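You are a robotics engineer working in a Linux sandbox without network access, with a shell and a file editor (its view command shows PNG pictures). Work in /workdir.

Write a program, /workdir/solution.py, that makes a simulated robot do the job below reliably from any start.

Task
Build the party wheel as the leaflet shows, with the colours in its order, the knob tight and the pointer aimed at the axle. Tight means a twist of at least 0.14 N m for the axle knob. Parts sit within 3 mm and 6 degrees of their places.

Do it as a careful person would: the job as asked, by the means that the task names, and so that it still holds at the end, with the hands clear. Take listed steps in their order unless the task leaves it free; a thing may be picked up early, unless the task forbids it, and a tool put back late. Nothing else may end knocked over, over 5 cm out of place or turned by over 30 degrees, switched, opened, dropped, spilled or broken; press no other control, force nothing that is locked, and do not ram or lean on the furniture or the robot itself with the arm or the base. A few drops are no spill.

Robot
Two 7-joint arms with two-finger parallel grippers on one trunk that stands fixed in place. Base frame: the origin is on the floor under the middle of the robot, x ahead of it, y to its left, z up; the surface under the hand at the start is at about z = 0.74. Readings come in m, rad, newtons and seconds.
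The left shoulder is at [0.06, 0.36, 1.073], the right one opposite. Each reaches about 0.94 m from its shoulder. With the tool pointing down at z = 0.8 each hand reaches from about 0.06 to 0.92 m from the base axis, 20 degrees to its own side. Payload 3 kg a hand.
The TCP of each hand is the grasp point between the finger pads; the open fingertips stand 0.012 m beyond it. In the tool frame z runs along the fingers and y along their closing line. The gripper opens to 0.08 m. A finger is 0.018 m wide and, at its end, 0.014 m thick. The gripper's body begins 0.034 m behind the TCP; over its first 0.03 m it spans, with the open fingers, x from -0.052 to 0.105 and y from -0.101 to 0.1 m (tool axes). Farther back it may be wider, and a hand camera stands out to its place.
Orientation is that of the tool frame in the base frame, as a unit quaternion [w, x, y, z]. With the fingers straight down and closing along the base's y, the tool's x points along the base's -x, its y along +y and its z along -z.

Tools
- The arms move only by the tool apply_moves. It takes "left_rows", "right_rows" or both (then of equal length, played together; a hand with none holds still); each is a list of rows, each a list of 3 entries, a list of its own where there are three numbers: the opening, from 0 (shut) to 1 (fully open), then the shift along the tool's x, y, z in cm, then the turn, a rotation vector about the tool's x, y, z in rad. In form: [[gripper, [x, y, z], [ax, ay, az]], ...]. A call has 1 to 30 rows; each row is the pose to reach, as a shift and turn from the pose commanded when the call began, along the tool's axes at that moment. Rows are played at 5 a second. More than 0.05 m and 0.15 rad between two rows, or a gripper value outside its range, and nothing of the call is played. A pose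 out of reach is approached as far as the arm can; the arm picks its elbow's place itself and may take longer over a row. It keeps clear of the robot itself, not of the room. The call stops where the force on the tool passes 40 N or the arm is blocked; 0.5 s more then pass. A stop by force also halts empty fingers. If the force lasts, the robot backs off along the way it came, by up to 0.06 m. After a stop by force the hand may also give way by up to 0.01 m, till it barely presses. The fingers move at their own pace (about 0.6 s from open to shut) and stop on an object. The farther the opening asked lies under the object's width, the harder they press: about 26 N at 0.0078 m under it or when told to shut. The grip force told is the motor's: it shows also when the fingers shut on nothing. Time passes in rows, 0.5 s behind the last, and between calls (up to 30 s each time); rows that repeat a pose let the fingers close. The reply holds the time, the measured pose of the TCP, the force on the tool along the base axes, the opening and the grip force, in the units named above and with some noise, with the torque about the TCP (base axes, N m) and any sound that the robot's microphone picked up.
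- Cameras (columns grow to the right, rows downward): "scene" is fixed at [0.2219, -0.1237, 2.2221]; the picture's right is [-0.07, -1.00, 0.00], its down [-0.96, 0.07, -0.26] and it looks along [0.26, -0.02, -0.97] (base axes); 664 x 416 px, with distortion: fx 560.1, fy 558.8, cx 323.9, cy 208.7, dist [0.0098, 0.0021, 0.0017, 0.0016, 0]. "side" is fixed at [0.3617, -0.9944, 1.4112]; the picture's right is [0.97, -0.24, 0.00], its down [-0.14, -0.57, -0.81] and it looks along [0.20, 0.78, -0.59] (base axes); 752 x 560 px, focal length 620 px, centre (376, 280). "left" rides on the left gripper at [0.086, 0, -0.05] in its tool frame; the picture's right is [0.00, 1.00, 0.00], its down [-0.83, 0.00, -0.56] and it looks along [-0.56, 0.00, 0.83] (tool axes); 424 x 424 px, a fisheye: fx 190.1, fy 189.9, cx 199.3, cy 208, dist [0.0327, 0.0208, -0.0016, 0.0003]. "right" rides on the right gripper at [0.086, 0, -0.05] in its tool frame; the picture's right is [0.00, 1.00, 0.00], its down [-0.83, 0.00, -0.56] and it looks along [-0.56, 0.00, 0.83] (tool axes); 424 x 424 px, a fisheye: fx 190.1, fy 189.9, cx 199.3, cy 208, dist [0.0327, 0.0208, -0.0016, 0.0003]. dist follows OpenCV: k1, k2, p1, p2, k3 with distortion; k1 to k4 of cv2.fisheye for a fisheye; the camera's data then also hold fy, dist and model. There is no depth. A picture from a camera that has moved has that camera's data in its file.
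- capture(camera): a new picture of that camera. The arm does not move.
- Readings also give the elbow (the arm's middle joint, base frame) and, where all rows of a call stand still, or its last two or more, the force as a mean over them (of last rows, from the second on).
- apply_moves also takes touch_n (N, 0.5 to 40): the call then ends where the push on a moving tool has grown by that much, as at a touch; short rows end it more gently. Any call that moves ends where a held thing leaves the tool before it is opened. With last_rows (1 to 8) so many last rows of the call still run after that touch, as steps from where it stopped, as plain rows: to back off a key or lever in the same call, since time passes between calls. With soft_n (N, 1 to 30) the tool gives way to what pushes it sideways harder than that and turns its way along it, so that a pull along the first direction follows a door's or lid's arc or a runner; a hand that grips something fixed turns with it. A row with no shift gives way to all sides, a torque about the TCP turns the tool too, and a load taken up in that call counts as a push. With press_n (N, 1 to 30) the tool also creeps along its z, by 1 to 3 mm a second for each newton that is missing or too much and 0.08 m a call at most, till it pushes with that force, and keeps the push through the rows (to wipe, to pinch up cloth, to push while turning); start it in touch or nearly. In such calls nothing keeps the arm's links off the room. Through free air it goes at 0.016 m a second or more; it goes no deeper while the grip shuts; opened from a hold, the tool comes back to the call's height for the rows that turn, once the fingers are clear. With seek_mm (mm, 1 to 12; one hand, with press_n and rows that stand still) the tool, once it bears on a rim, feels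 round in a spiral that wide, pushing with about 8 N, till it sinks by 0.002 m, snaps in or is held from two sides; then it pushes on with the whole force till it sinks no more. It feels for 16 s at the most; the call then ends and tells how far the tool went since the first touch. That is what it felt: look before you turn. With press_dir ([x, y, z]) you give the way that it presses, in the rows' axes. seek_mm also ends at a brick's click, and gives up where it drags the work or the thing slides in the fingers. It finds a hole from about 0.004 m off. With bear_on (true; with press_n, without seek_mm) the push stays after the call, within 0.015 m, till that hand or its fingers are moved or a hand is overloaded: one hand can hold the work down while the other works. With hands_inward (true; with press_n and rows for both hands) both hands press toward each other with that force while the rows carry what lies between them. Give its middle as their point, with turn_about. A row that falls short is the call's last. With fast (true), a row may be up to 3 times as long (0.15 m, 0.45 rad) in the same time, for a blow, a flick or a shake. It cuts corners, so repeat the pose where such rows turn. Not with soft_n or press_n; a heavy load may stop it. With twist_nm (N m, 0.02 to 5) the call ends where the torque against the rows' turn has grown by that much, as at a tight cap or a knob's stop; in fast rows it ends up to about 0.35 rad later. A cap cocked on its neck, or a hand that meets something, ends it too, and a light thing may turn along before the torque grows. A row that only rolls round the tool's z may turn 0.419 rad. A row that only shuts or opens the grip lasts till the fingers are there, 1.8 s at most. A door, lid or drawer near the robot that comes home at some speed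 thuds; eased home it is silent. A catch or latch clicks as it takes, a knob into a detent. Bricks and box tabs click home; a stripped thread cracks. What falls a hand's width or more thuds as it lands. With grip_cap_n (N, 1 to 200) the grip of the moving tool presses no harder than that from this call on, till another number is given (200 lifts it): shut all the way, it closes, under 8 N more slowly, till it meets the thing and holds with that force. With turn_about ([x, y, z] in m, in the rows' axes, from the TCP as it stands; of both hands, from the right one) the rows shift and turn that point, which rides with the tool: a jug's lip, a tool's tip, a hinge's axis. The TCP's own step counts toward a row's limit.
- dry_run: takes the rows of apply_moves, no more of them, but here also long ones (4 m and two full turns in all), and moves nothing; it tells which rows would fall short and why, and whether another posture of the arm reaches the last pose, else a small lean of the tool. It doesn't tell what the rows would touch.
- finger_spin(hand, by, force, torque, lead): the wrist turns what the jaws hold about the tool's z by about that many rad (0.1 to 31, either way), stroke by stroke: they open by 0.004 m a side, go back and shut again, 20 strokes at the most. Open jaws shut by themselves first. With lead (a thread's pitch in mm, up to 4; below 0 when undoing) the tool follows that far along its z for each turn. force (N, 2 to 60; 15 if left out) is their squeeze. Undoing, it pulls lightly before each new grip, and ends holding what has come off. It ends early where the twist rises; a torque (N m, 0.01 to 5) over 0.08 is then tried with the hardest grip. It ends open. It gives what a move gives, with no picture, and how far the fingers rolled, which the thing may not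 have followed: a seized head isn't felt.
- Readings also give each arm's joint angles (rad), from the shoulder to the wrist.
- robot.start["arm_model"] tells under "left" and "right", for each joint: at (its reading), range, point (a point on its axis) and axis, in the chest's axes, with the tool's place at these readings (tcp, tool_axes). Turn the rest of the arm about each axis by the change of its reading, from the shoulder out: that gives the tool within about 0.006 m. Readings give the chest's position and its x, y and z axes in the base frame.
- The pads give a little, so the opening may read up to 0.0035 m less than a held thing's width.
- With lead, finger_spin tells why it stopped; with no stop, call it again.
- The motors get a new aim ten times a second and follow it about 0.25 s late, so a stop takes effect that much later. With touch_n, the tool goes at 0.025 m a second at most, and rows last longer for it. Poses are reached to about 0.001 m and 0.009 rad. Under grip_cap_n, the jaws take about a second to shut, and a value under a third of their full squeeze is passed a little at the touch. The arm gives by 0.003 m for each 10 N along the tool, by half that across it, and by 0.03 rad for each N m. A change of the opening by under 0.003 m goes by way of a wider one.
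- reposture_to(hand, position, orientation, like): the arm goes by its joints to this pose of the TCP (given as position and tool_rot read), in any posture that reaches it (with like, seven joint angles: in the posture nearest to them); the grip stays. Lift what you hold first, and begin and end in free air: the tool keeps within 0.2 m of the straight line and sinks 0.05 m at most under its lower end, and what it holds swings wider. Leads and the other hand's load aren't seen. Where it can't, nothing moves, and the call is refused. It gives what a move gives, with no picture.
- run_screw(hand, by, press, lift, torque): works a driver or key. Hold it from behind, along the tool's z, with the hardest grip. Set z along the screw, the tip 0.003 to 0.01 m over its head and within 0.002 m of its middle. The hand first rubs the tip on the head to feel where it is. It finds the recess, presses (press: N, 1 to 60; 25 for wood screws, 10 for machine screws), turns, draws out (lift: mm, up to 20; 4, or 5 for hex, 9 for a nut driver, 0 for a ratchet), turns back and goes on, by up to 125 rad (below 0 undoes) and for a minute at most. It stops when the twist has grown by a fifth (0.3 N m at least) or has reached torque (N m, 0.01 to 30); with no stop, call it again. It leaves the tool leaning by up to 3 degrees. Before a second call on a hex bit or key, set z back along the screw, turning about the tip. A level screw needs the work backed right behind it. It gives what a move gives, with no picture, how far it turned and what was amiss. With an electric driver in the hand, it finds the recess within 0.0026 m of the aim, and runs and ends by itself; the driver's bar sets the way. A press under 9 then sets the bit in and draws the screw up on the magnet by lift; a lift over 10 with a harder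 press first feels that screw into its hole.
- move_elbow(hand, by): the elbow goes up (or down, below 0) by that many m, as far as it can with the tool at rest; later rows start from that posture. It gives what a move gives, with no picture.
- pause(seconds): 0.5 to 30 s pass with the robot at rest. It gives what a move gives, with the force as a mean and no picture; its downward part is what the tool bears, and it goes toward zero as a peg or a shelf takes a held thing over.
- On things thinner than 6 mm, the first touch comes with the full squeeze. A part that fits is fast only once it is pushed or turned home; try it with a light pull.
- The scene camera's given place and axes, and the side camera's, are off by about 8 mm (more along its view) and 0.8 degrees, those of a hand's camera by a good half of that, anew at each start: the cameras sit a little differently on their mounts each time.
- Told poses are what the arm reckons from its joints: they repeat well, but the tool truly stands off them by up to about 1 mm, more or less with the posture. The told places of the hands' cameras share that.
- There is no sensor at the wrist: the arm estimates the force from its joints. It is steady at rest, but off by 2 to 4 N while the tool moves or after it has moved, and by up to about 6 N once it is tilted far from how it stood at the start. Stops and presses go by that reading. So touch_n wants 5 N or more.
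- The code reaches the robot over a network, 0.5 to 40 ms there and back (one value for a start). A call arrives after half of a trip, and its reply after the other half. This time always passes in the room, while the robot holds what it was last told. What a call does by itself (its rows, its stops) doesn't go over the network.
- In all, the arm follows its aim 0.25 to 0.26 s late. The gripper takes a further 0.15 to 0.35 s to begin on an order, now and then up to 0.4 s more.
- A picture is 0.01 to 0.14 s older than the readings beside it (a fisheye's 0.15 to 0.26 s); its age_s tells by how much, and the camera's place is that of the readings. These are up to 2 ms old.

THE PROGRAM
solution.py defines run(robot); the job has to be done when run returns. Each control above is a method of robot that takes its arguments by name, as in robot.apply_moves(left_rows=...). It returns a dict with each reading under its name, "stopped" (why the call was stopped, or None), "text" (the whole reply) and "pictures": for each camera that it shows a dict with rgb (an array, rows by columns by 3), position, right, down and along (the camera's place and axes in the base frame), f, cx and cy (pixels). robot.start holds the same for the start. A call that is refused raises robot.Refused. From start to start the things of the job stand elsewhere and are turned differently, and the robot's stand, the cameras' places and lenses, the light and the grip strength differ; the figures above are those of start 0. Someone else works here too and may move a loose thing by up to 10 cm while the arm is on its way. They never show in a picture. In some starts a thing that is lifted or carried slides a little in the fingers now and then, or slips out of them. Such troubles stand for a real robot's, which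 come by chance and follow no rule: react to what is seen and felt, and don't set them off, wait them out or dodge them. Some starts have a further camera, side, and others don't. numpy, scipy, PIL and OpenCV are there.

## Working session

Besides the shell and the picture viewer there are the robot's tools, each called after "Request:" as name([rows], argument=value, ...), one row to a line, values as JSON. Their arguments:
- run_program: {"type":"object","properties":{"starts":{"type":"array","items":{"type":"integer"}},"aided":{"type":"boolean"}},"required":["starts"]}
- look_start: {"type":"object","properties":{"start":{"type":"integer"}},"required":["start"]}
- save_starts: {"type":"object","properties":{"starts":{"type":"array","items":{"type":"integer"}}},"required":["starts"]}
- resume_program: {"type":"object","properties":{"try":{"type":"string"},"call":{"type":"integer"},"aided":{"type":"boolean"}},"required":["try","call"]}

Start 0 reads:
time: 0.0
left_position: [0.5989, 0.2137, 1.0482]
left_tool_rot: [0.0, 0.0, 1.0, 0.0]
left_contact_force: [0.0, 0.0, 0.0]
left_torque: [0.0, 0.0, 0.0]
left_width: 0.08
left_grip_force: 0.0
left_joint angles: [0.175, 0.054, 0.091, 2.063, -0.007, 1.025, 0.271]
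left_elbow: [0.156, 0.3352, 1.3839]
right_position: [0.4735, -0.2008, 1.0172]
right_tool_rot: [-0.001, 0.0, 1.0, 0.0]
right_contact_force: [0.0, 0.0, 0.0]
right_torque: [0.0, 0.0, 0.0]
right_width: 0.08
right_grip_force: 0.0
right_joint angles: [0.208, -0.246, 0.157, 2.489, 0.049, 0.899, 0.33]
right_elbow: [0.059, -0.3469, 1.3989]
chest position: [-0.0, -0.0001, 1.0729]
chest axes: [[1.0, 0.0, 0.0], [0.0, 1.0, 0.0], [0.0, 0.0, 1.0]]
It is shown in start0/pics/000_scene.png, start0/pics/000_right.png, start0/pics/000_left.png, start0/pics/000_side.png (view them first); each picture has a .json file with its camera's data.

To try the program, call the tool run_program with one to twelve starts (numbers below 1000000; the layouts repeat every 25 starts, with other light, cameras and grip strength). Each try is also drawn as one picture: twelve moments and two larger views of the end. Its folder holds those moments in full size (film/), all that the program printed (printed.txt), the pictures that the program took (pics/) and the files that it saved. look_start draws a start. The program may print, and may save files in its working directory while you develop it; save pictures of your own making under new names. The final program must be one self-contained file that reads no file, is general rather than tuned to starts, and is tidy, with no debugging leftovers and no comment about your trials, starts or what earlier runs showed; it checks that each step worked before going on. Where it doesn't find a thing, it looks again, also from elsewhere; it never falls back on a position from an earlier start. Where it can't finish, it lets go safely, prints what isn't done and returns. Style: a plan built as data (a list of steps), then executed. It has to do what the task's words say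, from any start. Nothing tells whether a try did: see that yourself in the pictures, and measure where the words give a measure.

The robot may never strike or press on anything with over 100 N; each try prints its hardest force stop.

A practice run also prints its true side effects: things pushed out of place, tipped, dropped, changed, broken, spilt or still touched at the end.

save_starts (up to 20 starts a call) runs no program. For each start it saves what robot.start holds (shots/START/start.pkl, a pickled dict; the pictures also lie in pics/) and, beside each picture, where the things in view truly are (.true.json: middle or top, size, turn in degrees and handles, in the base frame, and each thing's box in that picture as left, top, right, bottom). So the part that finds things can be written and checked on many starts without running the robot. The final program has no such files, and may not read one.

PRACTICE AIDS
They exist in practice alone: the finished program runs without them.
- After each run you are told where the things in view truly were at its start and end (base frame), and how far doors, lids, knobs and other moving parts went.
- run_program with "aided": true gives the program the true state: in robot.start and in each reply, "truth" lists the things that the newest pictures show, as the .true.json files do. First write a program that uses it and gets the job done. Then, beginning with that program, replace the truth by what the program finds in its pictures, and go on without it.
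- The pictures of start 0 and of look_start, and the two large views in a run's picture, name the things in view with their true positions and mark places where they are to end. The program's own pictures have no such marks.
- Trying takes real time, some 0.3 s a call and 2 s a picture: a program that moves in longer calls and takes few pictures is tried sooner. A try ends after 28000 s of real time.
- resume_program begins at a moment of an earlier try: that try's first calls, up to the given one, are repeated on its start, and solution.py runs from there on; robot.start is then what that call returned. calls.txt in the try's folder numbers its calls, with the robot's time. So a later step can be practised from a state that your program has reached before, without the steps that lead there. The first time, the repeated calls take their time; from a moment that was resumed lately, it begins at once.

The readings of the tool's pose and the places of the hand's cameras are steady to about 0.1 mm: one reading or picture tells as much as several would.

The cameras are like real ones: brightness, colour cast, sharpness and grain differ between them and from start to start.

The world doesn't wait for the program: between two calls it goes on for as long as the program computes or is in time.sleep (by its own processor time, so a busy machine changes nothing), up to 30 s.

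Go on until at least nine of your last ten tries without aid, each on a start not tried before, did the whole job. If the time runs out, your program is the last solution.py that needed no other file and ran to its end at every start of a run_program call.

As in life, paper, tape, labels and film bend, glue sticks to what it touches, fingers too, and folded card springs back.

```bash
cd /workdir; ls -laR . | head -50; cat start0/pics/*.json; nproc; free -g
```

```text
.:
total 16
drwxr-xr-x  4 agent agent 4096 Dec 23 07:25 .
drwxr-xr-x 22 root  root  4096 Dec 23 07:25 ..
drwxr-xr-x  2 agent agent 4096 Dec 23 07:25 pics
drwxr-xr-x  3 agent agent 4096 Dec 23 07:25 start0

./pics:
total 8
drwxr-xr-x 2 agent agent 4096 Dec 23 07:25 .
drwxr-xr-x 4 agent agent 4096 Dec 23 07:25 ..

./start0:
total 12
drwxr-xr-x 3 agent agent 4096 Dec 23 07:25 .
drwxr-xr-x 4 agent agent 4096 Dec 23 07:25 ..
drwxr-xr-x 2 agent agent 4096 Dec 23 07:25 pics

./start0/pics:
total 1592
drwxr-xr-x 2 agent agent   4096 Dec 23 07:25 .
drwxr-xr-x 3 agent agent   4096 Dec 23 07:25 ..
-rw-r--r-- 1 agent agent    268 Jan  1  1970 000_left.json
-rw-r--r-- 1 agent agent 263274 Jan  1  1970 000_left.png
-rw-r--r-- 1 agent agent    267 Jan  1  1970 000_right.json
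-rw-r--r-- 1 agent agent 272711 Jan  1  1970 000_right.png
-rw-r--r-- 1 agent agent    276 Jan  1  1970 000_scene.json
-rw-r--r-- 1 agent agent 366127 Jan  1  1970 000_scene.png
-rw-r--r-- 1 agent agent    194 Jan  1  1970 000_side.json
-rw-r--r-- 1 agent agent 694490 Jan  1  1970 000_side.png
{"position": [0.5124, 0.2146, 1.0995], "right": [-0.0013, 1.0, 0.0003], "down": [0.826, 0.0008, 0.5637], "along": [0.5637, 0.0009, -0.826], "f": 190.1, "cx": 199.3, "cy": 208.0, "fy": 189.9, "dist": [0.0327, 0.0208, -0.0016, 0.0003], "model": "fisheye", "age_s": 0.18}{"position": [0.3874, -0.201, 1.069], "right": [-0.001, 1.0, -0.0], "down": [0.8268, 0.0009, 0.5625], "along": [0.5625, 0.0006, -0.8268], "f": 190.1, "cx": 199.3, "cy": 208.0, "fy": 189.9, "dist": [0.0327, 0.0208, -0.0016, 0.0003], "model": "fisheye", "age_s": 0.175}{"position": [0.2219, -0.1237, 2.2221], "right": [-0.0722, -0.9974, 0.0], "down": [-0.9626, 0.0697, -0.2619], "along": [0.2612, -0.0189, -0.9651], "f": 560.1, "cx": 323.9, "cy": 208.7, "fy": 558.8, "dist": [0.0098, 0.0021, 0.0017, 0.0016, 0], "model": "radial", "age_s": 0.09}{"position": [0.3617, -0.9944, 1.4112], "right": [0.9702, -0.2422, 0.0], "down": [-0.143, -0.573, -0.807], "along": [0.1955, 0.783, -0.5906], "f": 619.6, "cx": 376.0, "cy": 280.0, "age_s": 0.06}2
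               total        used        free      shared  buff/cache   available
Mem:               3           0           3           0           0           3
Swap:              0           0           0
```

View /workdir/start0/pics/000_scene.png

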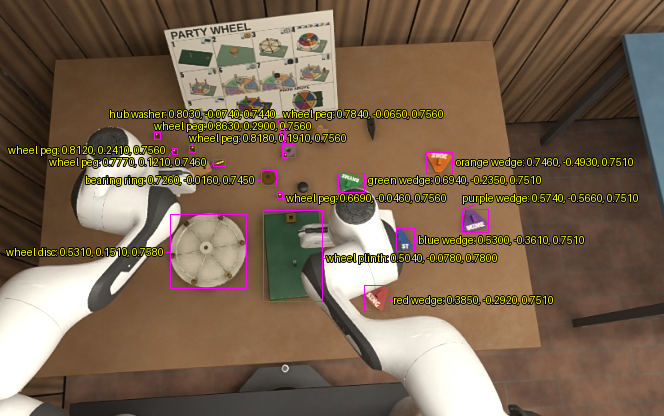

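View /workdir/start0/pics/000_right.png

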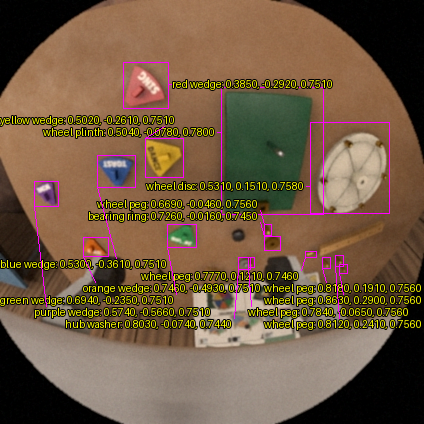

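View /workdir/start0/pics/000_left.png

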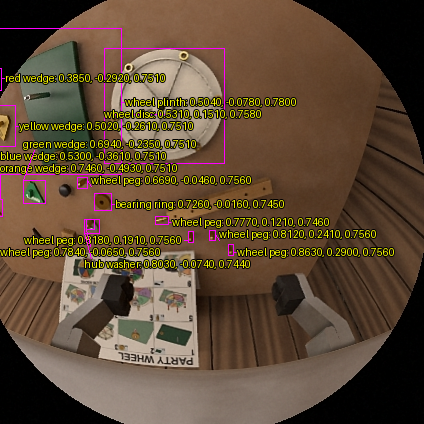

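View /workdir/start0/pics/000_side.png

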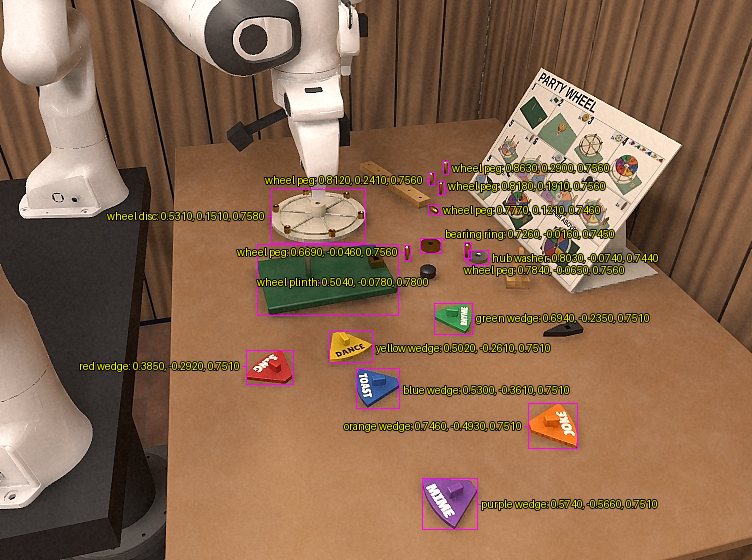

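Request:
save_starts(starts=[0,1,2,3,4,5,6,7,8,9,10,11,12])

```text
shots/0: start.pkl, pics/000_scene.true.json, pics/000_right.true.json, pics/000_left.true.json, pics/000_side.true.json
shots/1: start.pkl, pics/000_scene.true.json, pics/000_right.true.json, pics/000_left.true.json, pics/000_side.true.json
shots/2: start.pkl, pics/000_scene.true.json, pics/000_right.true.json, pics/000_left.true.json, pics/000_side.true.json
shots/3: start.pkl, pics/000_scene.true.json, pics/000_right.true.json, pics/000_left.true.json, pics/000_side.true.json
shots/4: start.pkl, pics/000_scene.true.json, pics/000_right.true.json, pics/000_left.true.json, pics/000_side.true.json
shots/5: start.pkl, pics/000_scene.true.json, pics/000_right.true.json, pics/000_left.true.json, pics/000_side.true.json
shots/6: start.pkl, pics/000_scene.true.json, pics/000_right.true.json, pics/000_left.true.json, pics/000_side.true.json
shots/7: start.pkl, pics/000_scene.true.json, pics/000_right.true.json, pics/000_left.true.json, pics/000_side.true.json
shots/8: start.pkl, pics/000_scene.true.json, pics/000_right.true.json, pics/000_left.true.json, pics/000_side.true.json
shots/9: start.pkl, pics/000_scene.true.json, pics/000_right.true.json, pics/000_left.true.json, pics/000_side.true.json
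shots/10: start.pkl, pics/000_scene.true.json, pics/000_right.true.json, pics/000_left.true.json, pics/000_side.true.json
shots/11: start.pkl, pics/000_scene.true.json, pics/000_right.true.json, pics/000_left.true.json, pics/000_side.true.json
shots/12: start.pkl, pics/000_scene.true.json, pics/000_right.true.json, pics/000_left.true.json, pics/000_side.true.json
```

```bash
cd /workdir; ls -R shots/0 shots/1; cat shots/0/pics/000_scene.true.json; echo; cat shots/0/pics/000_side.true.json; python3 -c "
import pickle
d=pickle.load(open('shots/0/start.pkl','rb'))
for k,v in d.items():
    if k!='pictures': print(k, v)
for k,v in d['pictures'].items(): print(k,{a:b for a,b in v.items() if a!='rgb'})
"
```

```text
shots/0:
pics
start.pkl

shots/0/pics:
000_left.json
000_left.png
000_left.true.json
000_right.json
000_right.png
000_right.true.json
000_scene.json
000_scene.png
000_scene.true.json
000_side.json
000_side.png
000_side.true.json

shots/1:
pics
start.pkl

shots/1/pics:
000_left.json
000_left.png
000_left.true.json
000_right.json
000_right.png
000_right.true.json
000_scene.json
000_scene.png
000_scene.true.json
000_side.json
000_side.png
000_side.true.json
{"time_s": 0.0, "things": [{"name": "wheel plinth", "centre": [0.504, -0.078, 0.78], "size": [0.231, 0.15, 0.081], "yaw": 2.0, "tilt": 0, "foot_top_z": [0.74, 0.821], "box": [263, 210, 322, 301]}, {"name": "bearing ring", "centre": [0.726, -0.016, 0.745], "size": [0.04, 0.04, 0.01], "yaw": -25.0, "tilt": 0, "foot_top_z": [0.74, 0.75], "box": [261, 170, 276, 185]}, {"name": "wheel disc", "centre": [0.531, 0.151, 0.758], "size": [0.2, 0.2, 0.036], "yaw": 98.0, "tilt": 0, "foot_top_z": [0.74, 0.776], "box": [170, 214, 246, 288]}, {"name": "red wedge", "centre": [0.385, -0.292, 0.751], "size": [0.076, 0.062, 0.022],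 "yaw": -142.0, "tilt": 0, "foot_top_z": [0.74, 0.762], "box": [364, 285, 389, 311]}, {"name": "wheel peg", "centre": [0.669, -0.046, 0.756], "size": [0.012, 0.012, 0.033], "yaw": 71.0, "tilt": 0, "foot_top_z": [0.74, 0.773], "box": [277, 192, 282, 198]}, {"name": "yellow wedge", "centre": [0.502, -0.261, 0.751], "size": [0.076, 0.062, 0.022], "yaw": 13.0, "tilt": 0, "foot_top_z": [0.74, 0.762]}, {"name": "wheel peg", "centre": [0.777, 0.121, 0.746], "size": [0.012, 0.012, 0.033], "yaw": 20.0, "tilt": 90, "foot_top_z": [0.738, 0.753], "box": [213, 159, 225, 166]}, {"name": "blue wedge", "centre": [0.53, -0.361, 0.751], "size": [0.076, 0.062, 0.022], "yaw": -94.0, "tilt": 0, "foot_top_z": [0.74, 0.762], "box": [396, 228, 414, 251]}, {"name": "wheel peg", "centre": [0.818, 0.191, 0.756], "size": [0.012, 0.012, 0.033], "yaw": 115.0, "tilt": 0, "foot_top_z": [0.74, 0.773], "box": [189, 145, 195, 152]}, {"name": "orange wedge", "centre": [0.746, -0.493, 0.751], "size": [0.076, 0.062, 0.022], "yaw": 80.0, "tilt": 0, "foot_top_z": [0.74, 0.762], "box": [426, 152, 452, 173]}, {"name": "wheel peg", "centre": [0.863, 0.29, 0.756], "size": [0.012, 0.012, 0.033], "yaw": 59.0, "tilt": 0, "foot_top_z": [0.74, 0.773], "box": [154, 132, 160, 139]}, {"name": "green wedge", "centre": [0.694, -0.235, 0.751], "size": [0.076, 0.062, 0.022], "yaw": 68.0, "tilt": 0, "foot_top_z": [0.74, 0.762], "box": [338, 173, 364, 192]}, {"name": "wheel peg", "centre": [0.784, -0.065, 0.756], "size": [0.012, 0.012, 0.033], "yaw": 156.0, "tilt": 0, "foot_top_z": [0.74, 0.773], "box": [283, 152, 287, 158]}, {"name": "purple wedge", "centre": [0.574, -0.566, 0.751], "size": [0.076, 0.062, 0.022], "yaw": -77.0, "tilt": 0, "foot_top_z": [0.74, 0.762], "box": [462, 209, 488, 232]}, {"name": "wheel peg", "centre":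 [0.812, 0.241, 0.756], "size": [0.012, 0.012, 0.033], "yaw": 81.0, "tilt": 0, "foot_top_z": [0.74, 0.773], "box": [172, 148, 177, 154]}, {"name": "hub washer", "centre": [0.803, -0.074, 0.744], "size": [0.038, 0.038, 0.008], "yaw": -10.0, "tilt": 0, "foot_top_z": [0.74, 0.748], "box": [282, 144, 295, 157]}]}
{"time_s": 0.0, "things": [{"name": "wheel plinth", "centre": [0.504, -0.078, 0.78], "size": [0.231, 0.15, 0.081], "yaw": 2.0, "tilt": 0, "foot_top_z": [0.74, 0.821], "box": [257, 244, 398, 315]}, {"name": "bearing ring", "centre": [0.726, -0.016, 0.745], "size": [0.04, 0.04, 0.01], "yaw": -25.0, "tilt": 0, "foot_top_z": [0.74, 0.75], "box": [420, 238, 441, 253]}, {"name": "wheel disc", "centre": [0.531, 0.151, 0.758], "size": [0.2, 0.2, 0.036], "yaw": 98.0, "tilt": 0, "foot_top_z": [0.74, 0.776], "box": [271, 189, 365, 243]}, {"name": "red wedge", "centre": [0.385, -0.292, 0.751], "size": [0.076, 0.062, 0.022], "yaw": -142.0, "tilt": 0, "foot_top_z": [0.74, 0.762], "box": [246, 350, 293, 384]}, {"name": "wheel peg", "centre": [0.669, -0.046, 0.756], "size": [0.012, 0.012, 0.033], "yaw": 71.0, "tilt": 0, "foot_top_z": [0.74, 0.773], "box": [404, 245, 410, 260]}, {"name": "yellow wedge", "centre": [0.502, -0.261, 0.751], "size": [0.076, 0.062, 0.022], "yaw": 13.0, "tilt": 0, "foot_top_z": [0.74, 0.762], "box": [329, 331, 372, 362]}, {"name": "wheel peg", "centre": [0.777, 0.121, 0.746], "size": [0.012, 0.012, 0.033], "yaw": 20.0, "tilt": 90, "foot_top_z": [0.738, 0.753], "box": [428, 205, 439, 214]}, {"name": "blue wedge", "centre": [0.53, -0.361, 0.751], "size": [0.076, 0.062, 0.022], "yaw": -94.0, "tilt": 0, "foot_top_z": [0.74, 0.762], "box": [356, 368, 399, 408]}, {"name": "wheel peg", "centre": [0.818, 0.191, 0.756], "size": [0.012, 0.012, 0.033], "yaw": 115.0,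 "tilt": 0, "foot_top_z": [0.74, 0.773], "box": [438, 181, 444, 195]}, {"name": "orange wedge", "centre": [0.746, -0.493, 0.751], "size": [0.076, 0.062, 0.022], "yaw": 80.0, "tilt": 0, "foot_top_z": [0.74, 0.762], "box": [528, 403, 577, 448]}, {"name": "wheel peg", "centre": [0.863, 0.29, 0.756], "size": [0.012, 0.012, 0.033], "yaw": 59.0, "tilt": 0, "foot_top_z": [0.74, 0.773], "box": [443, 161, 448, 174]}, {"name": "green wedge", "centre": [0.694, -0.235, 0.751], "size": [0.076, 0.062, 0.022], "yaw": 68.0, "tilt": 0, "foot_top_z": [0.74, 0.762], "box": [434, 303, 472, 334]}, {"name": "wheel peg", "centre": [0.784, -0.065, 0.756], "size": [0.012, 0.012, 0.033], "yaw": 156.0, "tilt": 0, "foot_top_z": [0.74, 0.773], "box": [464, 242, 471, 258]}, {"name": "purple wedge", "centre": [0.574, -0.566, 0.751], "size": [0.076, 0.062, 0.022], "yaw": -77.0, "tilt": 0, "foot_top_z": [0.74, 0.762], "box": [422, 478, 477, 529]}, {"name": "wheel peg", "centre": [0.812, 0.241, 0.756], "size": [0.012, 0.012, 0.033], "yaw": 81.0, "tilt": 0, "foot_top_z": [0.74, 0.773], "box": [429, 172, 434, 185]}, {"name": "hub washer", "centre": [0.803, -0.074, 0.744], "size": [0.038, 0.038, 0.008], "yaw": -10.0, "tilt": 0, "foot_top_z": [0.74, 0.748], "box": [468, 250, 488, 264]}]}stopped None
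text time: 0.0
left_position: [0.5989, 0.2137, 1.0482]
left_tool_rot: [0.0, 0.0, 1.0, 0.0]
left_contact_force: [0.0, 0.0, 0.0]
left_torque: [0.0, 0.0, 0.0]
left_width: 0.08
left_grip_force: 0.0
left_joint angles: [0.175, 0.054, 0.091, 2.063, -0.007, 1.025, 0.271]
left_elbow: [0.156, 0.3352, 1.3839]
right_position: [0.4735, -0.2008, 1.0172]
right_tool_rot: [-0.001, 0.0, 1.0, 0.0]
right_contact_force: [0.0, 0.0, 0.0]
right_torque: [0.0, 0.0, 0.0]
right_width: 0.08
right_grip_force: 0.0
right_joint angles: [0.208, -0.246, 0.157, 2.489, 0.049, 0.899, 0.33]
right_elbow: [0.059, -0.3469, 1.3989]
chest position: [-0.0, -0.0001, 1.0729]
chest axes: [[1.0, 0.0, 0.0], [0.0, 1.0, 0.0], [0.0, 0.0, 1.0]]
time 0.0
left_position [0.5989, 0.2137, 1.0482]
left_tool_rot [0.0, 0.0, 1.0, 0.0]
left_contact_force [0.0, 0.0, 0.0]
left_torque [0.0, 0.0, 0.0]
left_width 0.08
left_grip_force 0.0
left_joint angles [0.175, 0.054, 0.091, 2.063, -0.007, 1.025, 0.271]
left_elbow [0.156, 0.3352, 1.3839]
right_position [0.4735, -0.2008, 1.0172]
right_tool_rot [-0.001, 0.0, 1.0, 0.0]
right_contact_force [0.0, 0.0, 0.0]
right_torque [0.0, 0.0, 0.0]
right_width 0.08
right_grip_force 0.0
right_joint angles [0.208, -0.246, 0.157, 2.489, 0.049, 0.899, 0.33]
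right_elbow [0.059, -0.3469, 1.3989]
chest position [-0.0, -0.0001, 1.0729]
chest axes [[1.0, 0.0, 0.0], [0.0, 1.0, 0.0], [0.0, 0.0, 1.0]]
arm_model {'left': {'at': [0.17506, 0.05393, 0.09163, 2.0628, -0.00611, 1.02468, 0.27035], 'range': [[-2.86234, 2.86234], [-1.72788, 1.72788], [-2.86234, 2.86234], [0.10472, 3.03687], [-2.86234, 2.86234], [-0.57596, 3.12414], [-3.64774, 2.07694]], 'point': [[0.06, 0.36, 0.0], [0.06, 0.36, 0.0], [0.0768, 0.357, 0.3155], [0.1563, 0.3353, 0.3111], [0.514, 0.237, 0.1823], [0.514, 0.237, 0.1823], [0.5989, 0.2136, 0.0753]], 'axis': [[0.0, 0.0, -1.0], [0.1741, 0.9847, 0.0], [-0.0531, 0.0094, -0.9985], [0.2634, 0.9647, -0.0049], [-0.8239, 0.2276, 0.5191], [0.2665, 0.9638, 0.0004], [-0.0005, -0.0002, 1.0]], 'slides': [False, False, False, False, False, False, False], 'tcp': [0.5989, 0.2136, -0.0247], 'tool_axes': [[-1.0, -0.0006, -0.0005], [-0.0006, 1.0, 0.0002], [0.0005, 0.0002, -1.0]]}, 'right': {'at': [0.20857, -0.24627, 0.15638, 2.48814, 0.04869, 0.89815, 0.32934], 'range': [[-2.86234, 2.86234], [-1.72788, 1.72788], [-2.86234, 2.86234], [0.10472, 3.03687], [-2.86234, 2.86234], [-0.57596, 3.12414], [-3.64774, 2.07694]], 'point': [[0.06, -0.36, 0.0], [0.06, -0.36, 0.0], [-0.0154, -0.3759, 0.3065], [0.0593, -0.347, 0.3263], [0.3906, -0.2293, 0.1512], [0.3906, -0.2293, 0.1512], [0.4737, -0.2008, 0.0442]], 'axis': [[0.0, 0.0, 1.0], [-0.207, 0.9783, 0.0], [-0.2385, -0.0505, 0.9698], [-0.3523, 0.9351, -0.038], [0.7395, 0.2533, -0.6237], [-0.3239, 0.9461, 0.0001], [-0.0009, -0.0002, -1.0]], 'slides': [False, False, False, False, False, False, False], 'tcp': [0.4737, -0.2008, -0.0558], 'tool_axes': [[-1.0, -0.0004, 0.0009], [-0.0004, 1.0, -0.0002], [-0.0009, -0.0002, -1.0]]}}
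scene {'position': array([ 0.2219, -0.1237,  2.2221]), 'right': array([-0.0722, -0.9974,  0.    ]), 'down': array([-0.9626,  0.0697, -0.2619]), 'along': array([ 0.2612, -0.0189, -0.9651]), 'f': 560.1, 'cx': 323.9, 'cy': 208.7, 'fy': 558.8, 'dist': array([0.0098, 0.0021, 0.0017, 0.0016, 0.    ]), 'model': 'radial', 'age_s': 0.09}
right {'position': array([ 0.3874, -0.201 ,  1.069 ]), 'right': array([-0.001,  1.   , -0.   ]), 'down': array([0.8268, 0.0009, 0.5625]), 'along': array([ 5.625e-01,  6.000e-04, -8.268e-01]), 'f': 190.1, 'cx': 199.3, 'cy': 208.0, 'fy': 189.9, 'dist': array([ 0.0327,  0.0208, -0.0016,  0.0003]), 'model': 'fisheye', 'age_s': 0.175}
left {'position': array([0.5124, 0.2146, 1.0995]), 'right': array([-1.3e-03,  1.0e+00,  3.0e-04]), 'down': array([8.260e-01, 8.000e-04, 5.637e-01]), 'along': array([ 0.5637,  0.0009, -0.826 ]), 'f': 190.1, 'cx': 199.3, 'cy': 208.0, 'fy': 189.9, 'dist': array([ 0.0327,  0.0208, -0.0016,  0.0003]), 'model': 'fisheye', 'age_s': 0.18}
side {'position': array([ 0.3617, -0.9944,  1.4112]), 'right': array([ 0.9702, -0.2422,  0.    ]), 'down': array([-0.143, -0.573, -0.807]), 'along': array([ 0.1955,  0.783 , -0.5906]), 'f': 619.6, 'cx': 376.0, 'cy': 280.0, 'age_s': 0.06}
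```

Request:
save_starts(starts=[13,14,15,16,17,18,19,20,21,22,23,24])

```text
shots/13: start.pkl, pics/000_scene.true.json, pics/000_right.true.json, pics/000_left.true.json, pics/000_side.true.json
shots/14: start.pkl, pics/000_scene.true.json, pics/000_right.true.json, pics/000_left.true.json, pics/000_side.true.json
shots/15: start.pkl, pics/000_scene.true.json, pics/000_right.true.json, pics/000_left.true.json, pics/000_side.true.json
shots/16: start.pkl, pics/000_scene.true.json, pics/000_right.true.json, pics/000_left.true.json, pics/000_side.true.json
shots/17: start.pkl, pics/000_scene.true.json, pics/000_right.true.json, pics/000_left.true.json, pics/000_side.true.json
shots/18: start.pkl, pics/000_scene.true.json, pics/000_right.true.json, pics/000_left.true.json, pics/000_side.true.json
shots/19: start.pkl, pics/000_scene.true.json, pics/000_right.true.json, pics/000_left.true.json, pics/000_side.true.json
shots/20: start.pkl, pics/000_scene.true.json, pics/000_right.true.json, pics/000_left.true.json, pics/000_side.true.json
shots/21: start.pkl, pics/000_scene.true.json, pics/000_right.true.json, pics/000_left.true.json, pics/000_side.true.json
shots/22: start.pkl, pics/000_scene.true.json, pics/000_right.true.json, pics/000_left.true.json, pics/000_side.true.json
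shots/23: start.pkl, pics/000_scene.true.json, pics/000_right.true.json, pics/000_left.true.json, pics/000_side.true.json
shots/24: start.pkl, pics/000_scene.true.json, pics/000_right.true.json, pics/000_left.true.json, pics/000_side.true.json
```

```bash
cd /workdir; mkdir -p v; python3 -c "
import pickle, numpy as np
from PIL import Image
ims=[]
for s in range(25):
    d=pickle.load(open(f'shots/{s}/start.pkl','rb'))
    print(s, {k:v['rgb'].shape for k,v in d['pictures'].items()}, d['left_position'], d['right_position'], d['chest position'], d['pictures']['scene']['position'], d['pictures']['scene']['f'])
    ims.append(d['pictures']['scene']['rgb'])
for k in range(0,25,6):
    W=Image.new('RGB',(664*2+40,440*3))
    for i,im in enumerate(ims[k:k+6]):
        W.paste(Image.fromarray(im),((i%2)*684,(i//2)*440))
    W.save(f'v/sc{k}.png')
d=pickle.load(open('shots/0/start.pkl','rb'))
Image.fromarray(d['pictures']['scene']['rgb']).crop((150,0,350,130)).resize((1400,910),Image.LANCZOS).save('v/leaf.png')
Image.fromarray(d['pictures']['side']['rgb']).crop((230,50,700,380)).resize((1410,990),Image.LANCZOS).save('v/side.png')
"
```

```text
0 {'scene': (416, 664, 3), 'right': (424, 424, 3), 'left': (424, 424, 3), 'side': (560, 752, 3)} [0.5989, 0.2137, 1.0482] [0.4735, -0.2008, 1.0172] [-0.0, -0.0001, 1.0729] [ 0.2219 -0.1237  2.2221] 560.1
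1 {'scene': (416, 664, 3), 'right': (424, 424, 3), 'left': (424, 424, 3), 'side': (560, 752, 3)} [0.6307, 0.1711, 1.0718] [0.4517, -0.3335, 1.084] [0.0001, -0.0, 1.073] [ 0.4093 -0.4586  1.9064] 386.9
2 {'scene': (416, 664, 3), 'right': (424, 424, 3), 'left': (424, 424, 3), 'side': (560, 752, 3)} [0.5776, 0.285, 1.0931] [0.6549, -0.1893, 1.1045] [0.0, 0.0, 1.0728] [0.3257 0.0457 1.8845] 448.0
3 {'scene': (416, 664, 3), 'right': (424, 424, 3), 'left': (424, 424, 3), 'side': (560, 752, 3)} [0.5154, 0.157, 1.0699] [0.5094, -0.1958, 1.0206] [-0.0, 0.0, 1.0729] [0.8853 0.0865 1.8422] 437.9
4 {'scene': (416, 664, 3), 'right': (424, 424, 3), 'left': (424, 424, 3), 'side': (560, 752, 3)} [0.5673, 0.2725, 1.0097] [0.6038, -0.2595, 1.0722] [-0.0001, -0.0002, 1.0731] [0.341  0.154  1.8718] 435.5
5 {'scene': (416, 664, 3), 'right': (424, 424, 3), 'left': (424, 424, 3), 'side': (560, 752, 3)} [0.5896, 0.2308, 1.0553] [0.4764, -0.205, 1.0453] [-0.0001, 0.0002, 1.0731] [ 0.5913 -0.3891  1.9136] 400.8
6 {'scene': (416, 664, 3), 'right': (424, 424, 3), 'left': (424, 424, 3), 'side': (560, 752, 3)} [0.5697, 0.1011, 1.0128] [0.4661, -0.2223, 1.0434] [-0.0001, 0.0, 1.0731] [0.8341 0.0708 1.8708] 379.2
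7 {'scene': (416, 664, 3), 'right': (424, 424, 3), 'left': (424, 424, 3), 'side': (560, 752, 3)} [0.6555, 0.1762, 1.0] [0.5692, -0.3152, 1.0782] [0.0001, -0.0, 1.0731] [ 0.8212 -0.1906  1.9796] 381.5
8 {'scene': (416, 664, 3), 'right': (424, 424, 3), 'left': (424, 424, 3), 'side': (560, 752, 3)} [0.5231, 0.1772, 1.0882] [0.4969, -0.3171, 1.0746] [-0.0, -0.0, 1.0729] [ 0.372  -0.3047  1.9072] 413.3
9 {'scene': (416, 664, 3), 'right': (424, 424, 3), 'left': (424, 424, 3), 'side': (560, 752, 3)} [0.5277, 0.2774, 1.0742] [0.6629, -0.211, 1.0595] [0.0002, 0.0002, 1.0731] [ 0.8487 -0.3064  2.2556] 520.1
10 {'scene': (416, 664, 3), 'right': (424, 424, 3), 'left': (424, 424, 3), 'side': (560, 752, 3)} [0.475, 0.2343, 1.0886] [0.5004, -0.1811, 1.0384] [-0.0, 0.0, 1.0731] [ 0.7007 -0.0776  1.9676] 560.1
11 {'scene': (416, 664, 3), 'right': (424, 424, 3), 'left': (424, 424, 3), 'side': (560, 752, 3)} [0.4855, 0.1689, 1.0692] [0.6284, -0.2877, 1.0484] [-0.0, 0.0, 1.0731] [0.3784 0.2251 1.8702] 423.7
12 {'scene': (416, 664, 3), 'right': (424, 424, 3), 'left': (424, 424, 3), 'side': (560, 752, 3)} [0.5705, 0.3482, 1.0658] [0.6066, -0.1632, 1.0432] [0.0, -0.0, 1.073] [ 0.5446 -0.222   1.9489] 386.7
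13 {'scene': (416, 664, 3), 'right': (424, 424, 3), 'left': (424, 424, 3), 'side': (560, 752, 3)} [0.6233, 0.2669, 1.0425] [0.6123, -0.2349, 1.1041] [-0.0002, -0.0002, 1.073] [0.7464 0.0897 1.9071] 334.1
14 {'scene': (416, 664, 3), 'right': (424, 424, 3), 'left': (424, 424, 3), 'side': (560, 752, 3)} [0.4784, 0.3126, 1.0607] [0.4918, -0.1595, 1.0324] [-0.0, -0.0001, 1.0731] [ 0.2422 -0.2016  2.2344] 560.1
15 {'scene': (416, 664, 3), 'right': (424, 424, 3), 'left': (424, 424, 3), 'side': (560, 752, 3)} [0.4574, 0.3038, 1.09] [0.5538, -0.1629, 1.0433] [-0.0, -0.0001, 1.0729] [0.843  0.0407 1.8683] 411.3
16 {'scene': (416, 664, 3), 'right': (424, 424, 3), 'left': (424, 424, 3), 'side': (560, 752, 3)} [0.5577, 0.1317, 1.0028] [0.6199, -0.3096, 1.1034] [0.0, -0.0, 1.073] [ 0.9796 -0.1405  1.8502] 522.1
17 {'scene': (416, 664, 3), 'right': (424, 424, 3), 'left': (424, 424, 3), 'side': (560, 752, 3)} [0.582, 0.1843, 1.0827] [0.5293, -0.2242, 1.0841] [-0.0, -0.0001, 1.0728] [ 0.4614 -0.2925  1.8931] 397.4
18 {'scene': (416, 664, 3), 'right': (424, 424, 3), 'left': (424, 424, 3), 'side': (560, 752, 3)} [0.5673, 0.1803, 1.0564] [0.453, -0.2831, 1.0387] [0.0001, -0.0001, 1.073] [ 0.4289 -0.2657  1.8877] 438.9
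19 {'scene': (416, 664, 3), 'right': (424, 424, 3), 'left': (424, 424, 3), 'side': (560, 752, 3)} [0.5141, 0.1751, 1.0422] [0.5632, -0.3836, 1.022] [0.0, 0.0002, 1.0731] [0.3397 0.1417 1.9058] 402.7
20 {'scene': (416, 664, 3), 'right': (424, 424, 3), 'left': (424, 424, 3), 'side': (560, 752, 3)} [0.6786, 0.164, 1.018] [0.4776, -0.2717, 1.0154] [-0.0001, 0.0001, 1.073] [ 0.6254 -0.261   1.9838] 383.7
21 {'scene': (416, 664, 3), 'right': (424, 424, 3), 'left': (424, 424, 3), 'side': (560, 752, 3)} [0.5277, 0.2124, 1.0203] [0.498, -0.153, 1.061] [-0.0002, -0.0001, 1.073] [ 0.3387 -0.2763  1.893 ] 454.7
22 {'scene': (416, 664, 3), 'right': (424, 424, 3), 'left': (424, 424, 3), 'side': (560, 752, 3)} [0.6467, 0.2522, 1.0617] [0.5011, -0.2376, 1.0659] [-0.0, 0.0, 1.0729] [ 0.5906 -0.1829  1.9348] 432.3
23 {'scene': (416, 664, 3), 'right': (424, 424, 3), 'left': (424, 424, 3), 'side': (560, 752, 3)} [0.48, 0.0685, 1.0339] [0.5083, -0.2897, 1.0636] [-0.0, -0.0, 1.073] [ 0.378  -0.0696  1.9169] 516.2
24 {'scene': (416, 664, 3), 'right': (424, 424, 3), 'left': (424, 424, 3), 'side': (560, 752, 3)} [0.5149, 0.1839, 1.0526] [0.4942, -0.2572, 1.01] [0.0001, 0.0002, 1.0729] [0.3279 0.1163 1.9133] 419.0
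```

View /workdir/v/leaf.png

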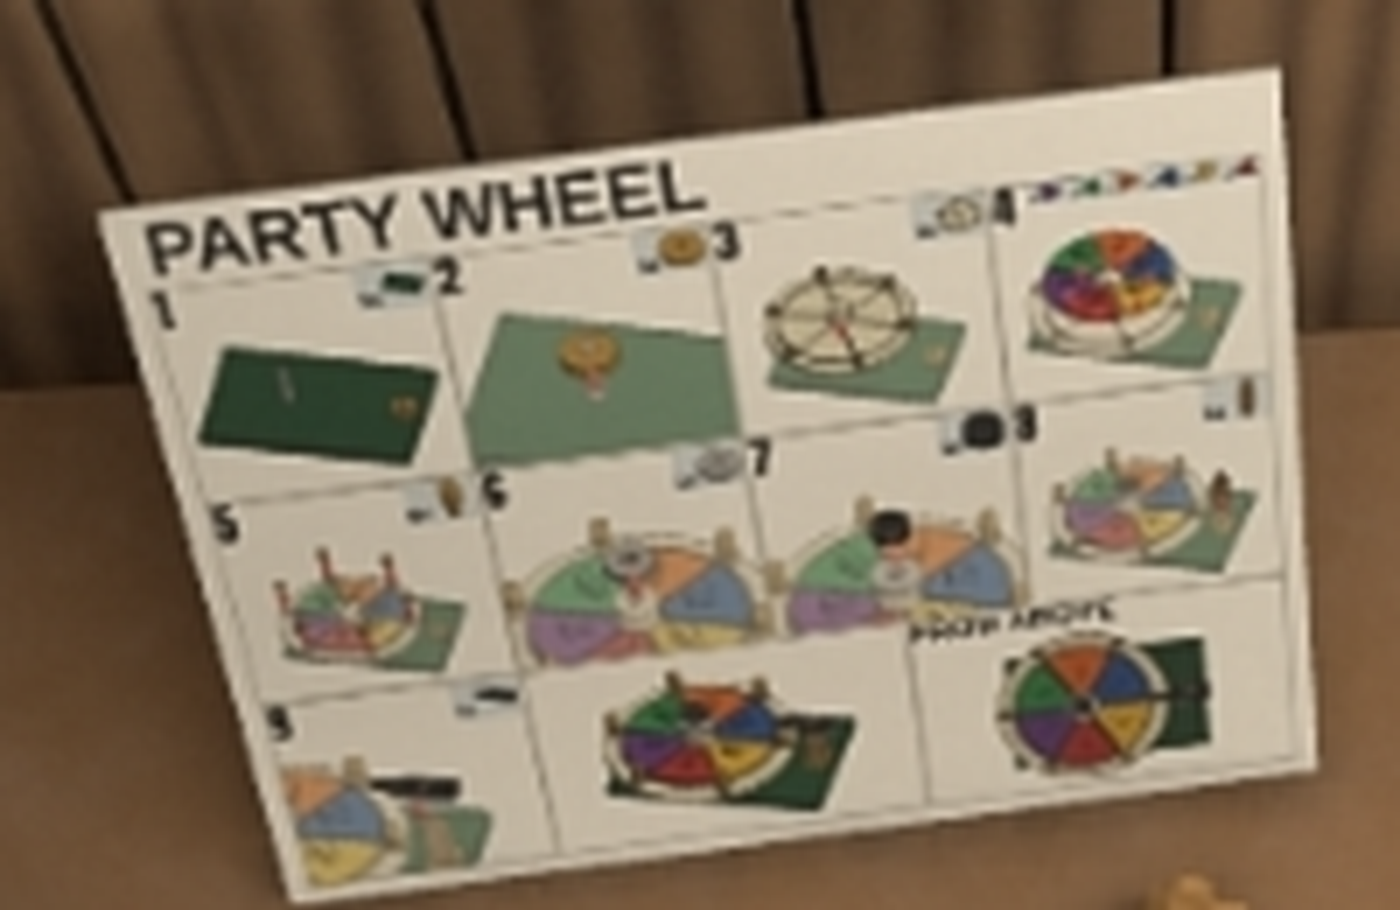

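View /workdir/v/side.png

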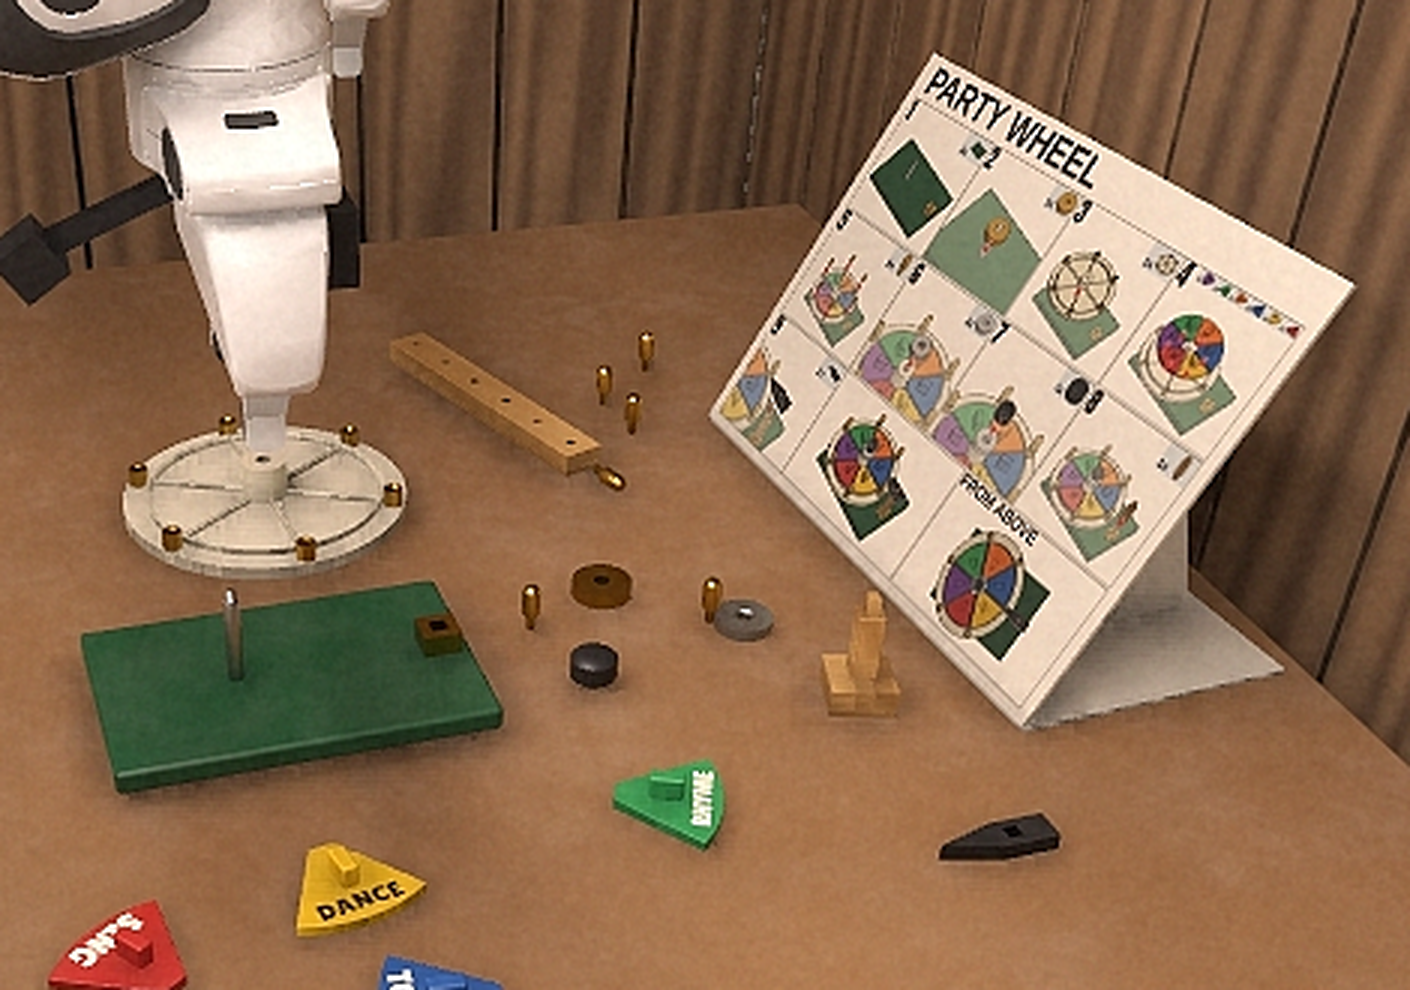

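View /workdir/v/sc0.png

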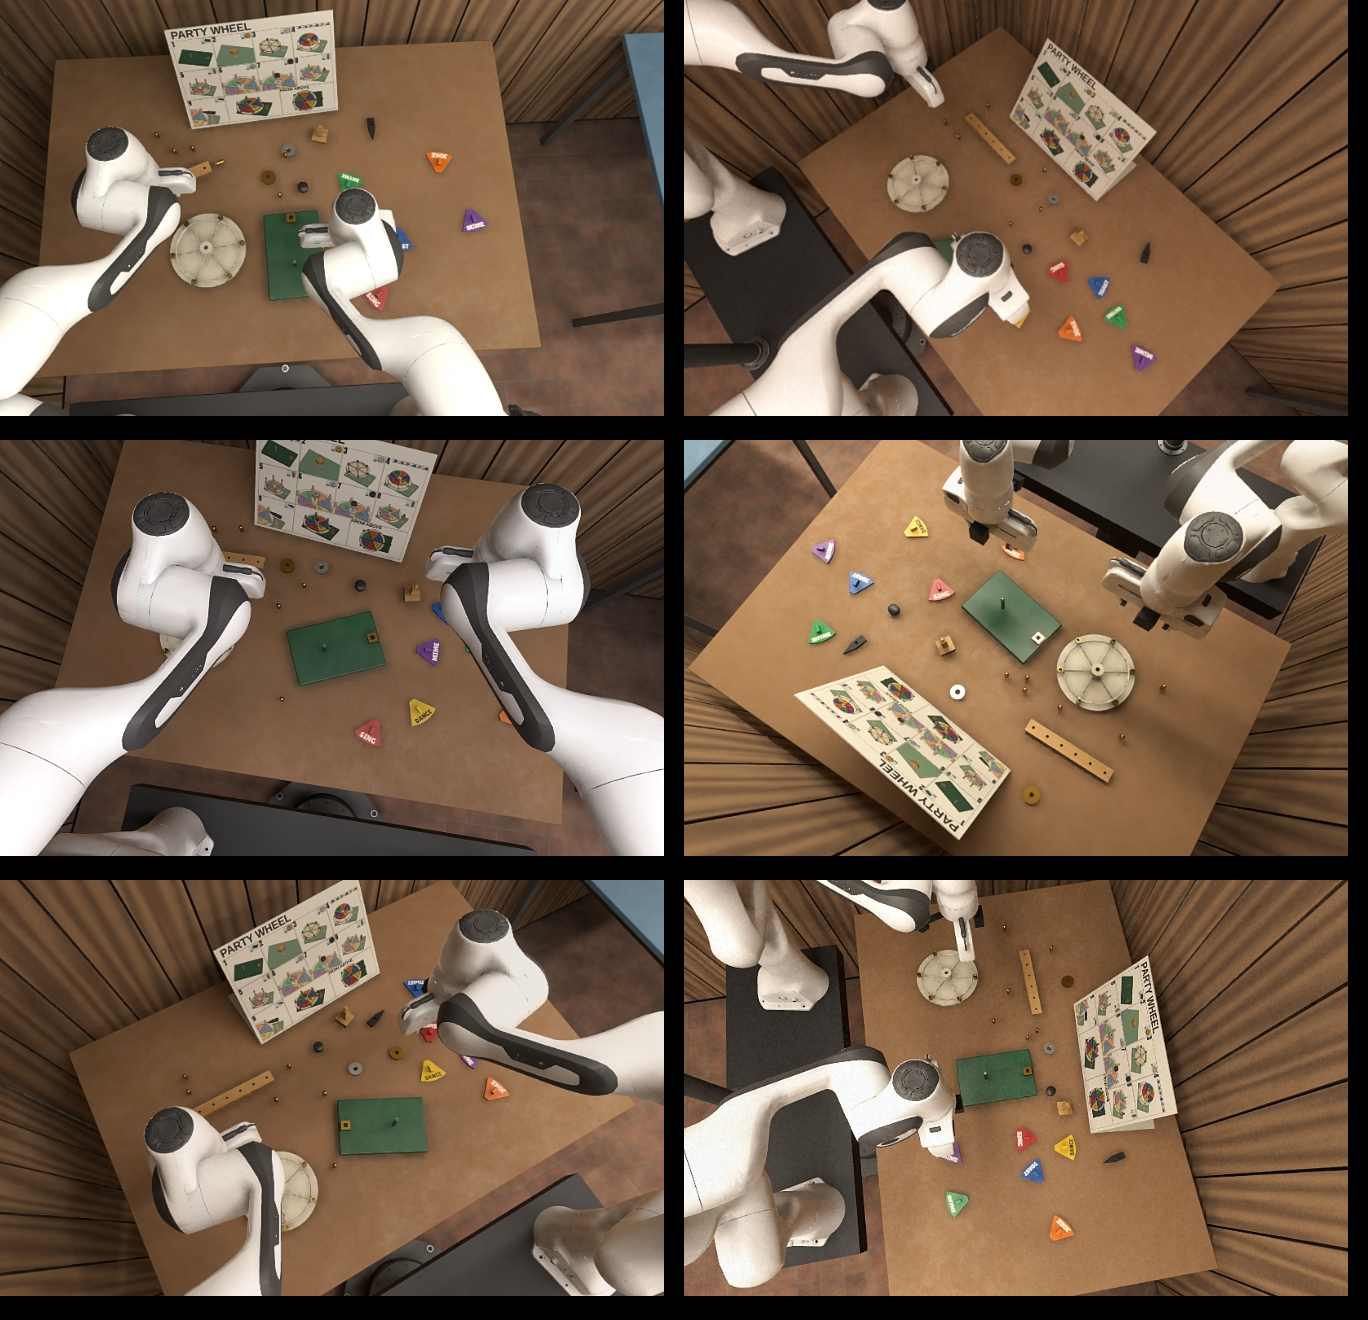

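```bash
cd /workdir; python3 -c "
import json,glob,collections
import numpy as np
R=collections.defaultdict(list)
for s in range(25):
    T={}
    for f in glob.glob(f'shots/{s}/pics/*.true.json'):
        for t in json.load(open(f))['things']:
            T[(t['name'],tuple(t['centre']))]=t
    for t in T.values(): R[t['name']].append((s,t))
    pl=[t for t in T.values() if t['name']=='wheel plinth'][0]; d=[t for t in T.values() if t['name']=='wheel disc'][0]
    print(s,len(T),'plinth',pl['centre'],pl['yaw'],'disc',d['centre'],'tilted',[(t['name'],t['tilt'],t['centre']) for t in T.values() if t['tilt']])
for k,v in R.items():
    c=np.array([t['centre'] for s,t in v]); print(k,len(v),c.min(0),c.max(0),set(tuple(t['size']) for s,t in v))
"
```

```text
0 16 plinth [0.504, -0.078, 0.78] 2.0 disc [0.531, 0.151, 0.758] tilted [('wheel peg', 90, [0.777, 0.121, 0.746])]
1 16 plinth [0.435, -0.175, 0.78] 146.0 disc [0.498, 0.118, 0.758] tilted []
2 16 plinth [0.576, 0.048, 0.78] -67.0 disc [0.564, 0.411, 0.758] tilted []
3 16 plinth [0.56, -0.113, 0.78] 78.0 disc [0.572, 0.151, 0.758] tilted []
4 16 plinth [0.511, -0.116, 0.78] 63.0 disc [0.495, 0.201, 0.758] tilted []
5 16 plinth [0.617, -0.06, 0.78] -1.0 disc [0.516, 0.305, 0.758] tilted []
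6 16 plinth [0.431, -0.148, 0.78] -17.0 disc [0.472, 0.207, 0.758] tilted []
7 16 plinth [0.563, -0.116, 0.78] -94.0 disc [0.604, 0.313, 0.758] tilted []
8 16 plinth [0.553, -0.113, 0.78] -3.0 disc [0.587, 0.235, 0.758] tilted []
9 16 plinth [0.522, -0.097, 0.78] -84.0 disc [0.575, 0.206, 0.758] tilted []
10 16 plinth [0.484, -0.144, 0.78] 165.0 disc [0.567, 0.254, 0.758] tilted []
11 16 plinth [0.597, -0.014, 0.78] -92.0 disc [0.473, 0.305, 0.758] tilted []
12 16 plinth [0.553, -0.06, 0.78] -89.0 disc [0.583, 0.269, 0.758] tilted []
13 16 plinth [0.498, -0.026, 0.78] -28.0 disc [0.499, 0.302, 0.758] tilted [('wheel peg', 90, [0.748, 0.431, 0.746])]
14 16 plinth [0.453, 0.025, 0.78] 126.0 disc [0.534, 0.286, 0.758] tilted []
15 16 plinth [0.559, -0.076, 0.78] -85.0 disc [0.546, 0.228, 0.758] tilted []
16 16 plinth [0.538, -0.184, 0.78] -25.0 disc [0.549, 0.148, 0.758] tilted []
17 16 plinth [0.584, -0.036, 0.78] -129.0 disc [0.534, 0.279, 0.758] tilted []
18 16 plinth [0.487, -0.233, 0.78] -140.0 disc [0.588, 0.106, 0.758] tilted [('wheel peg', 90, [0.738, 0.102, 0.746])]
19 16 plinth [0.442, -0.126, 0.78] -148.0 disc [0.497, 0.242, 0.758] tilted []
20 16 plinth [0.477, -0.222, 0.78] -31.0 disc [0.591, 0.184, 0.758] tilted []
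21 16 plinth [0.592, -0.024, 0.78] 98.0 disc [0.556, 0.32, 0.758] tilted []
22 16 plinth [0.573, -0.116, 0.78] -149.0 disc [0.604, 0.314, 0.758] tilted []
23 16 plinth [0.606, -0.205, 0.78] -89.0 disc [0.651, 0.103, 0.758] tilted []
24 16 plinth [0.465, -0.097, 0.78] 102.0 disc [0.548, 0.176, 0.758] tilted []
wheel plinth 25 [ 0.431 -0.233  0.78 ] [0.617 0.048 0.78 ] {(0.231, 0.15, 0.081)}
bearing ring 25 [ 0.468 -0.333  0.745] [0.922 0.35  0.745] {(0.04, 0.04, 0.01)}
wheel disc 25 [0.472 0.103 0.758] [0.651 0.411 0.758] {(0.2, 0.2, 0.036)}
red wedge 25 [ 0.38  -0.669  0.751] [ 0.942 -0.07   0.751] {(0.076, 0.062, 0.022)}
wheel peg 149 [ 0.403 -0.302  0.746] [0.938 0.447 0.756] {(0.012, 0.012, 0.033)}
yellow wedge 25 [ 0.438 -0.664  0.751] [ 0.782 -0.065  0.751] {(0.076, 0.062, 0.022)}
blue wedge 25 [ 0.405 -0.673  0.751] [ 0.851 -0.219  0.751] {(0.076, 0.062, 0.022)}
orange wedge 25 [ 0.38  -0.775  0.751] [ 0.824 -0.21   0.751] {(0.076, 0.062, 0.022)}
green wedge 25 [ 0.402 -0.634  0.751] [ 0.898 -0.235  0.751] {(0.076, 0.062, 0.022)}
purple wedge 25 [ 0.401 -0.724  0.751] [ 0.869 -0.19   0.751] {(0.076, 0.062, 0.022)}
hub washer 25 [ 0.413 -0.353  0.744] [0.835 0.189 0.744] {(0.038, 0.038, 0.008)}
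pointer post 1 [ 0.767 -0.357  0.78 ] [ 0.767 -0.357  0.78 ] {(0.016, 0.016, 0.07)}
```

```bash
cd /workdir; python3 -c "
import pickle, numpy as np
from PIL import Image
W=Image.new('RGB',(752*2,560*3))
for i,s in enumerate([1,2,3,4,5,6]):
    d=pickle.load(open(f'shots/{s}/start.pkl','rb'))
    W.paste(Image.fromarray(d['pictures']['side']['rgb']),((i%2)*752,(i//2)*560))
W.save('v/sides.png')
"
```

```text
(no output)
```

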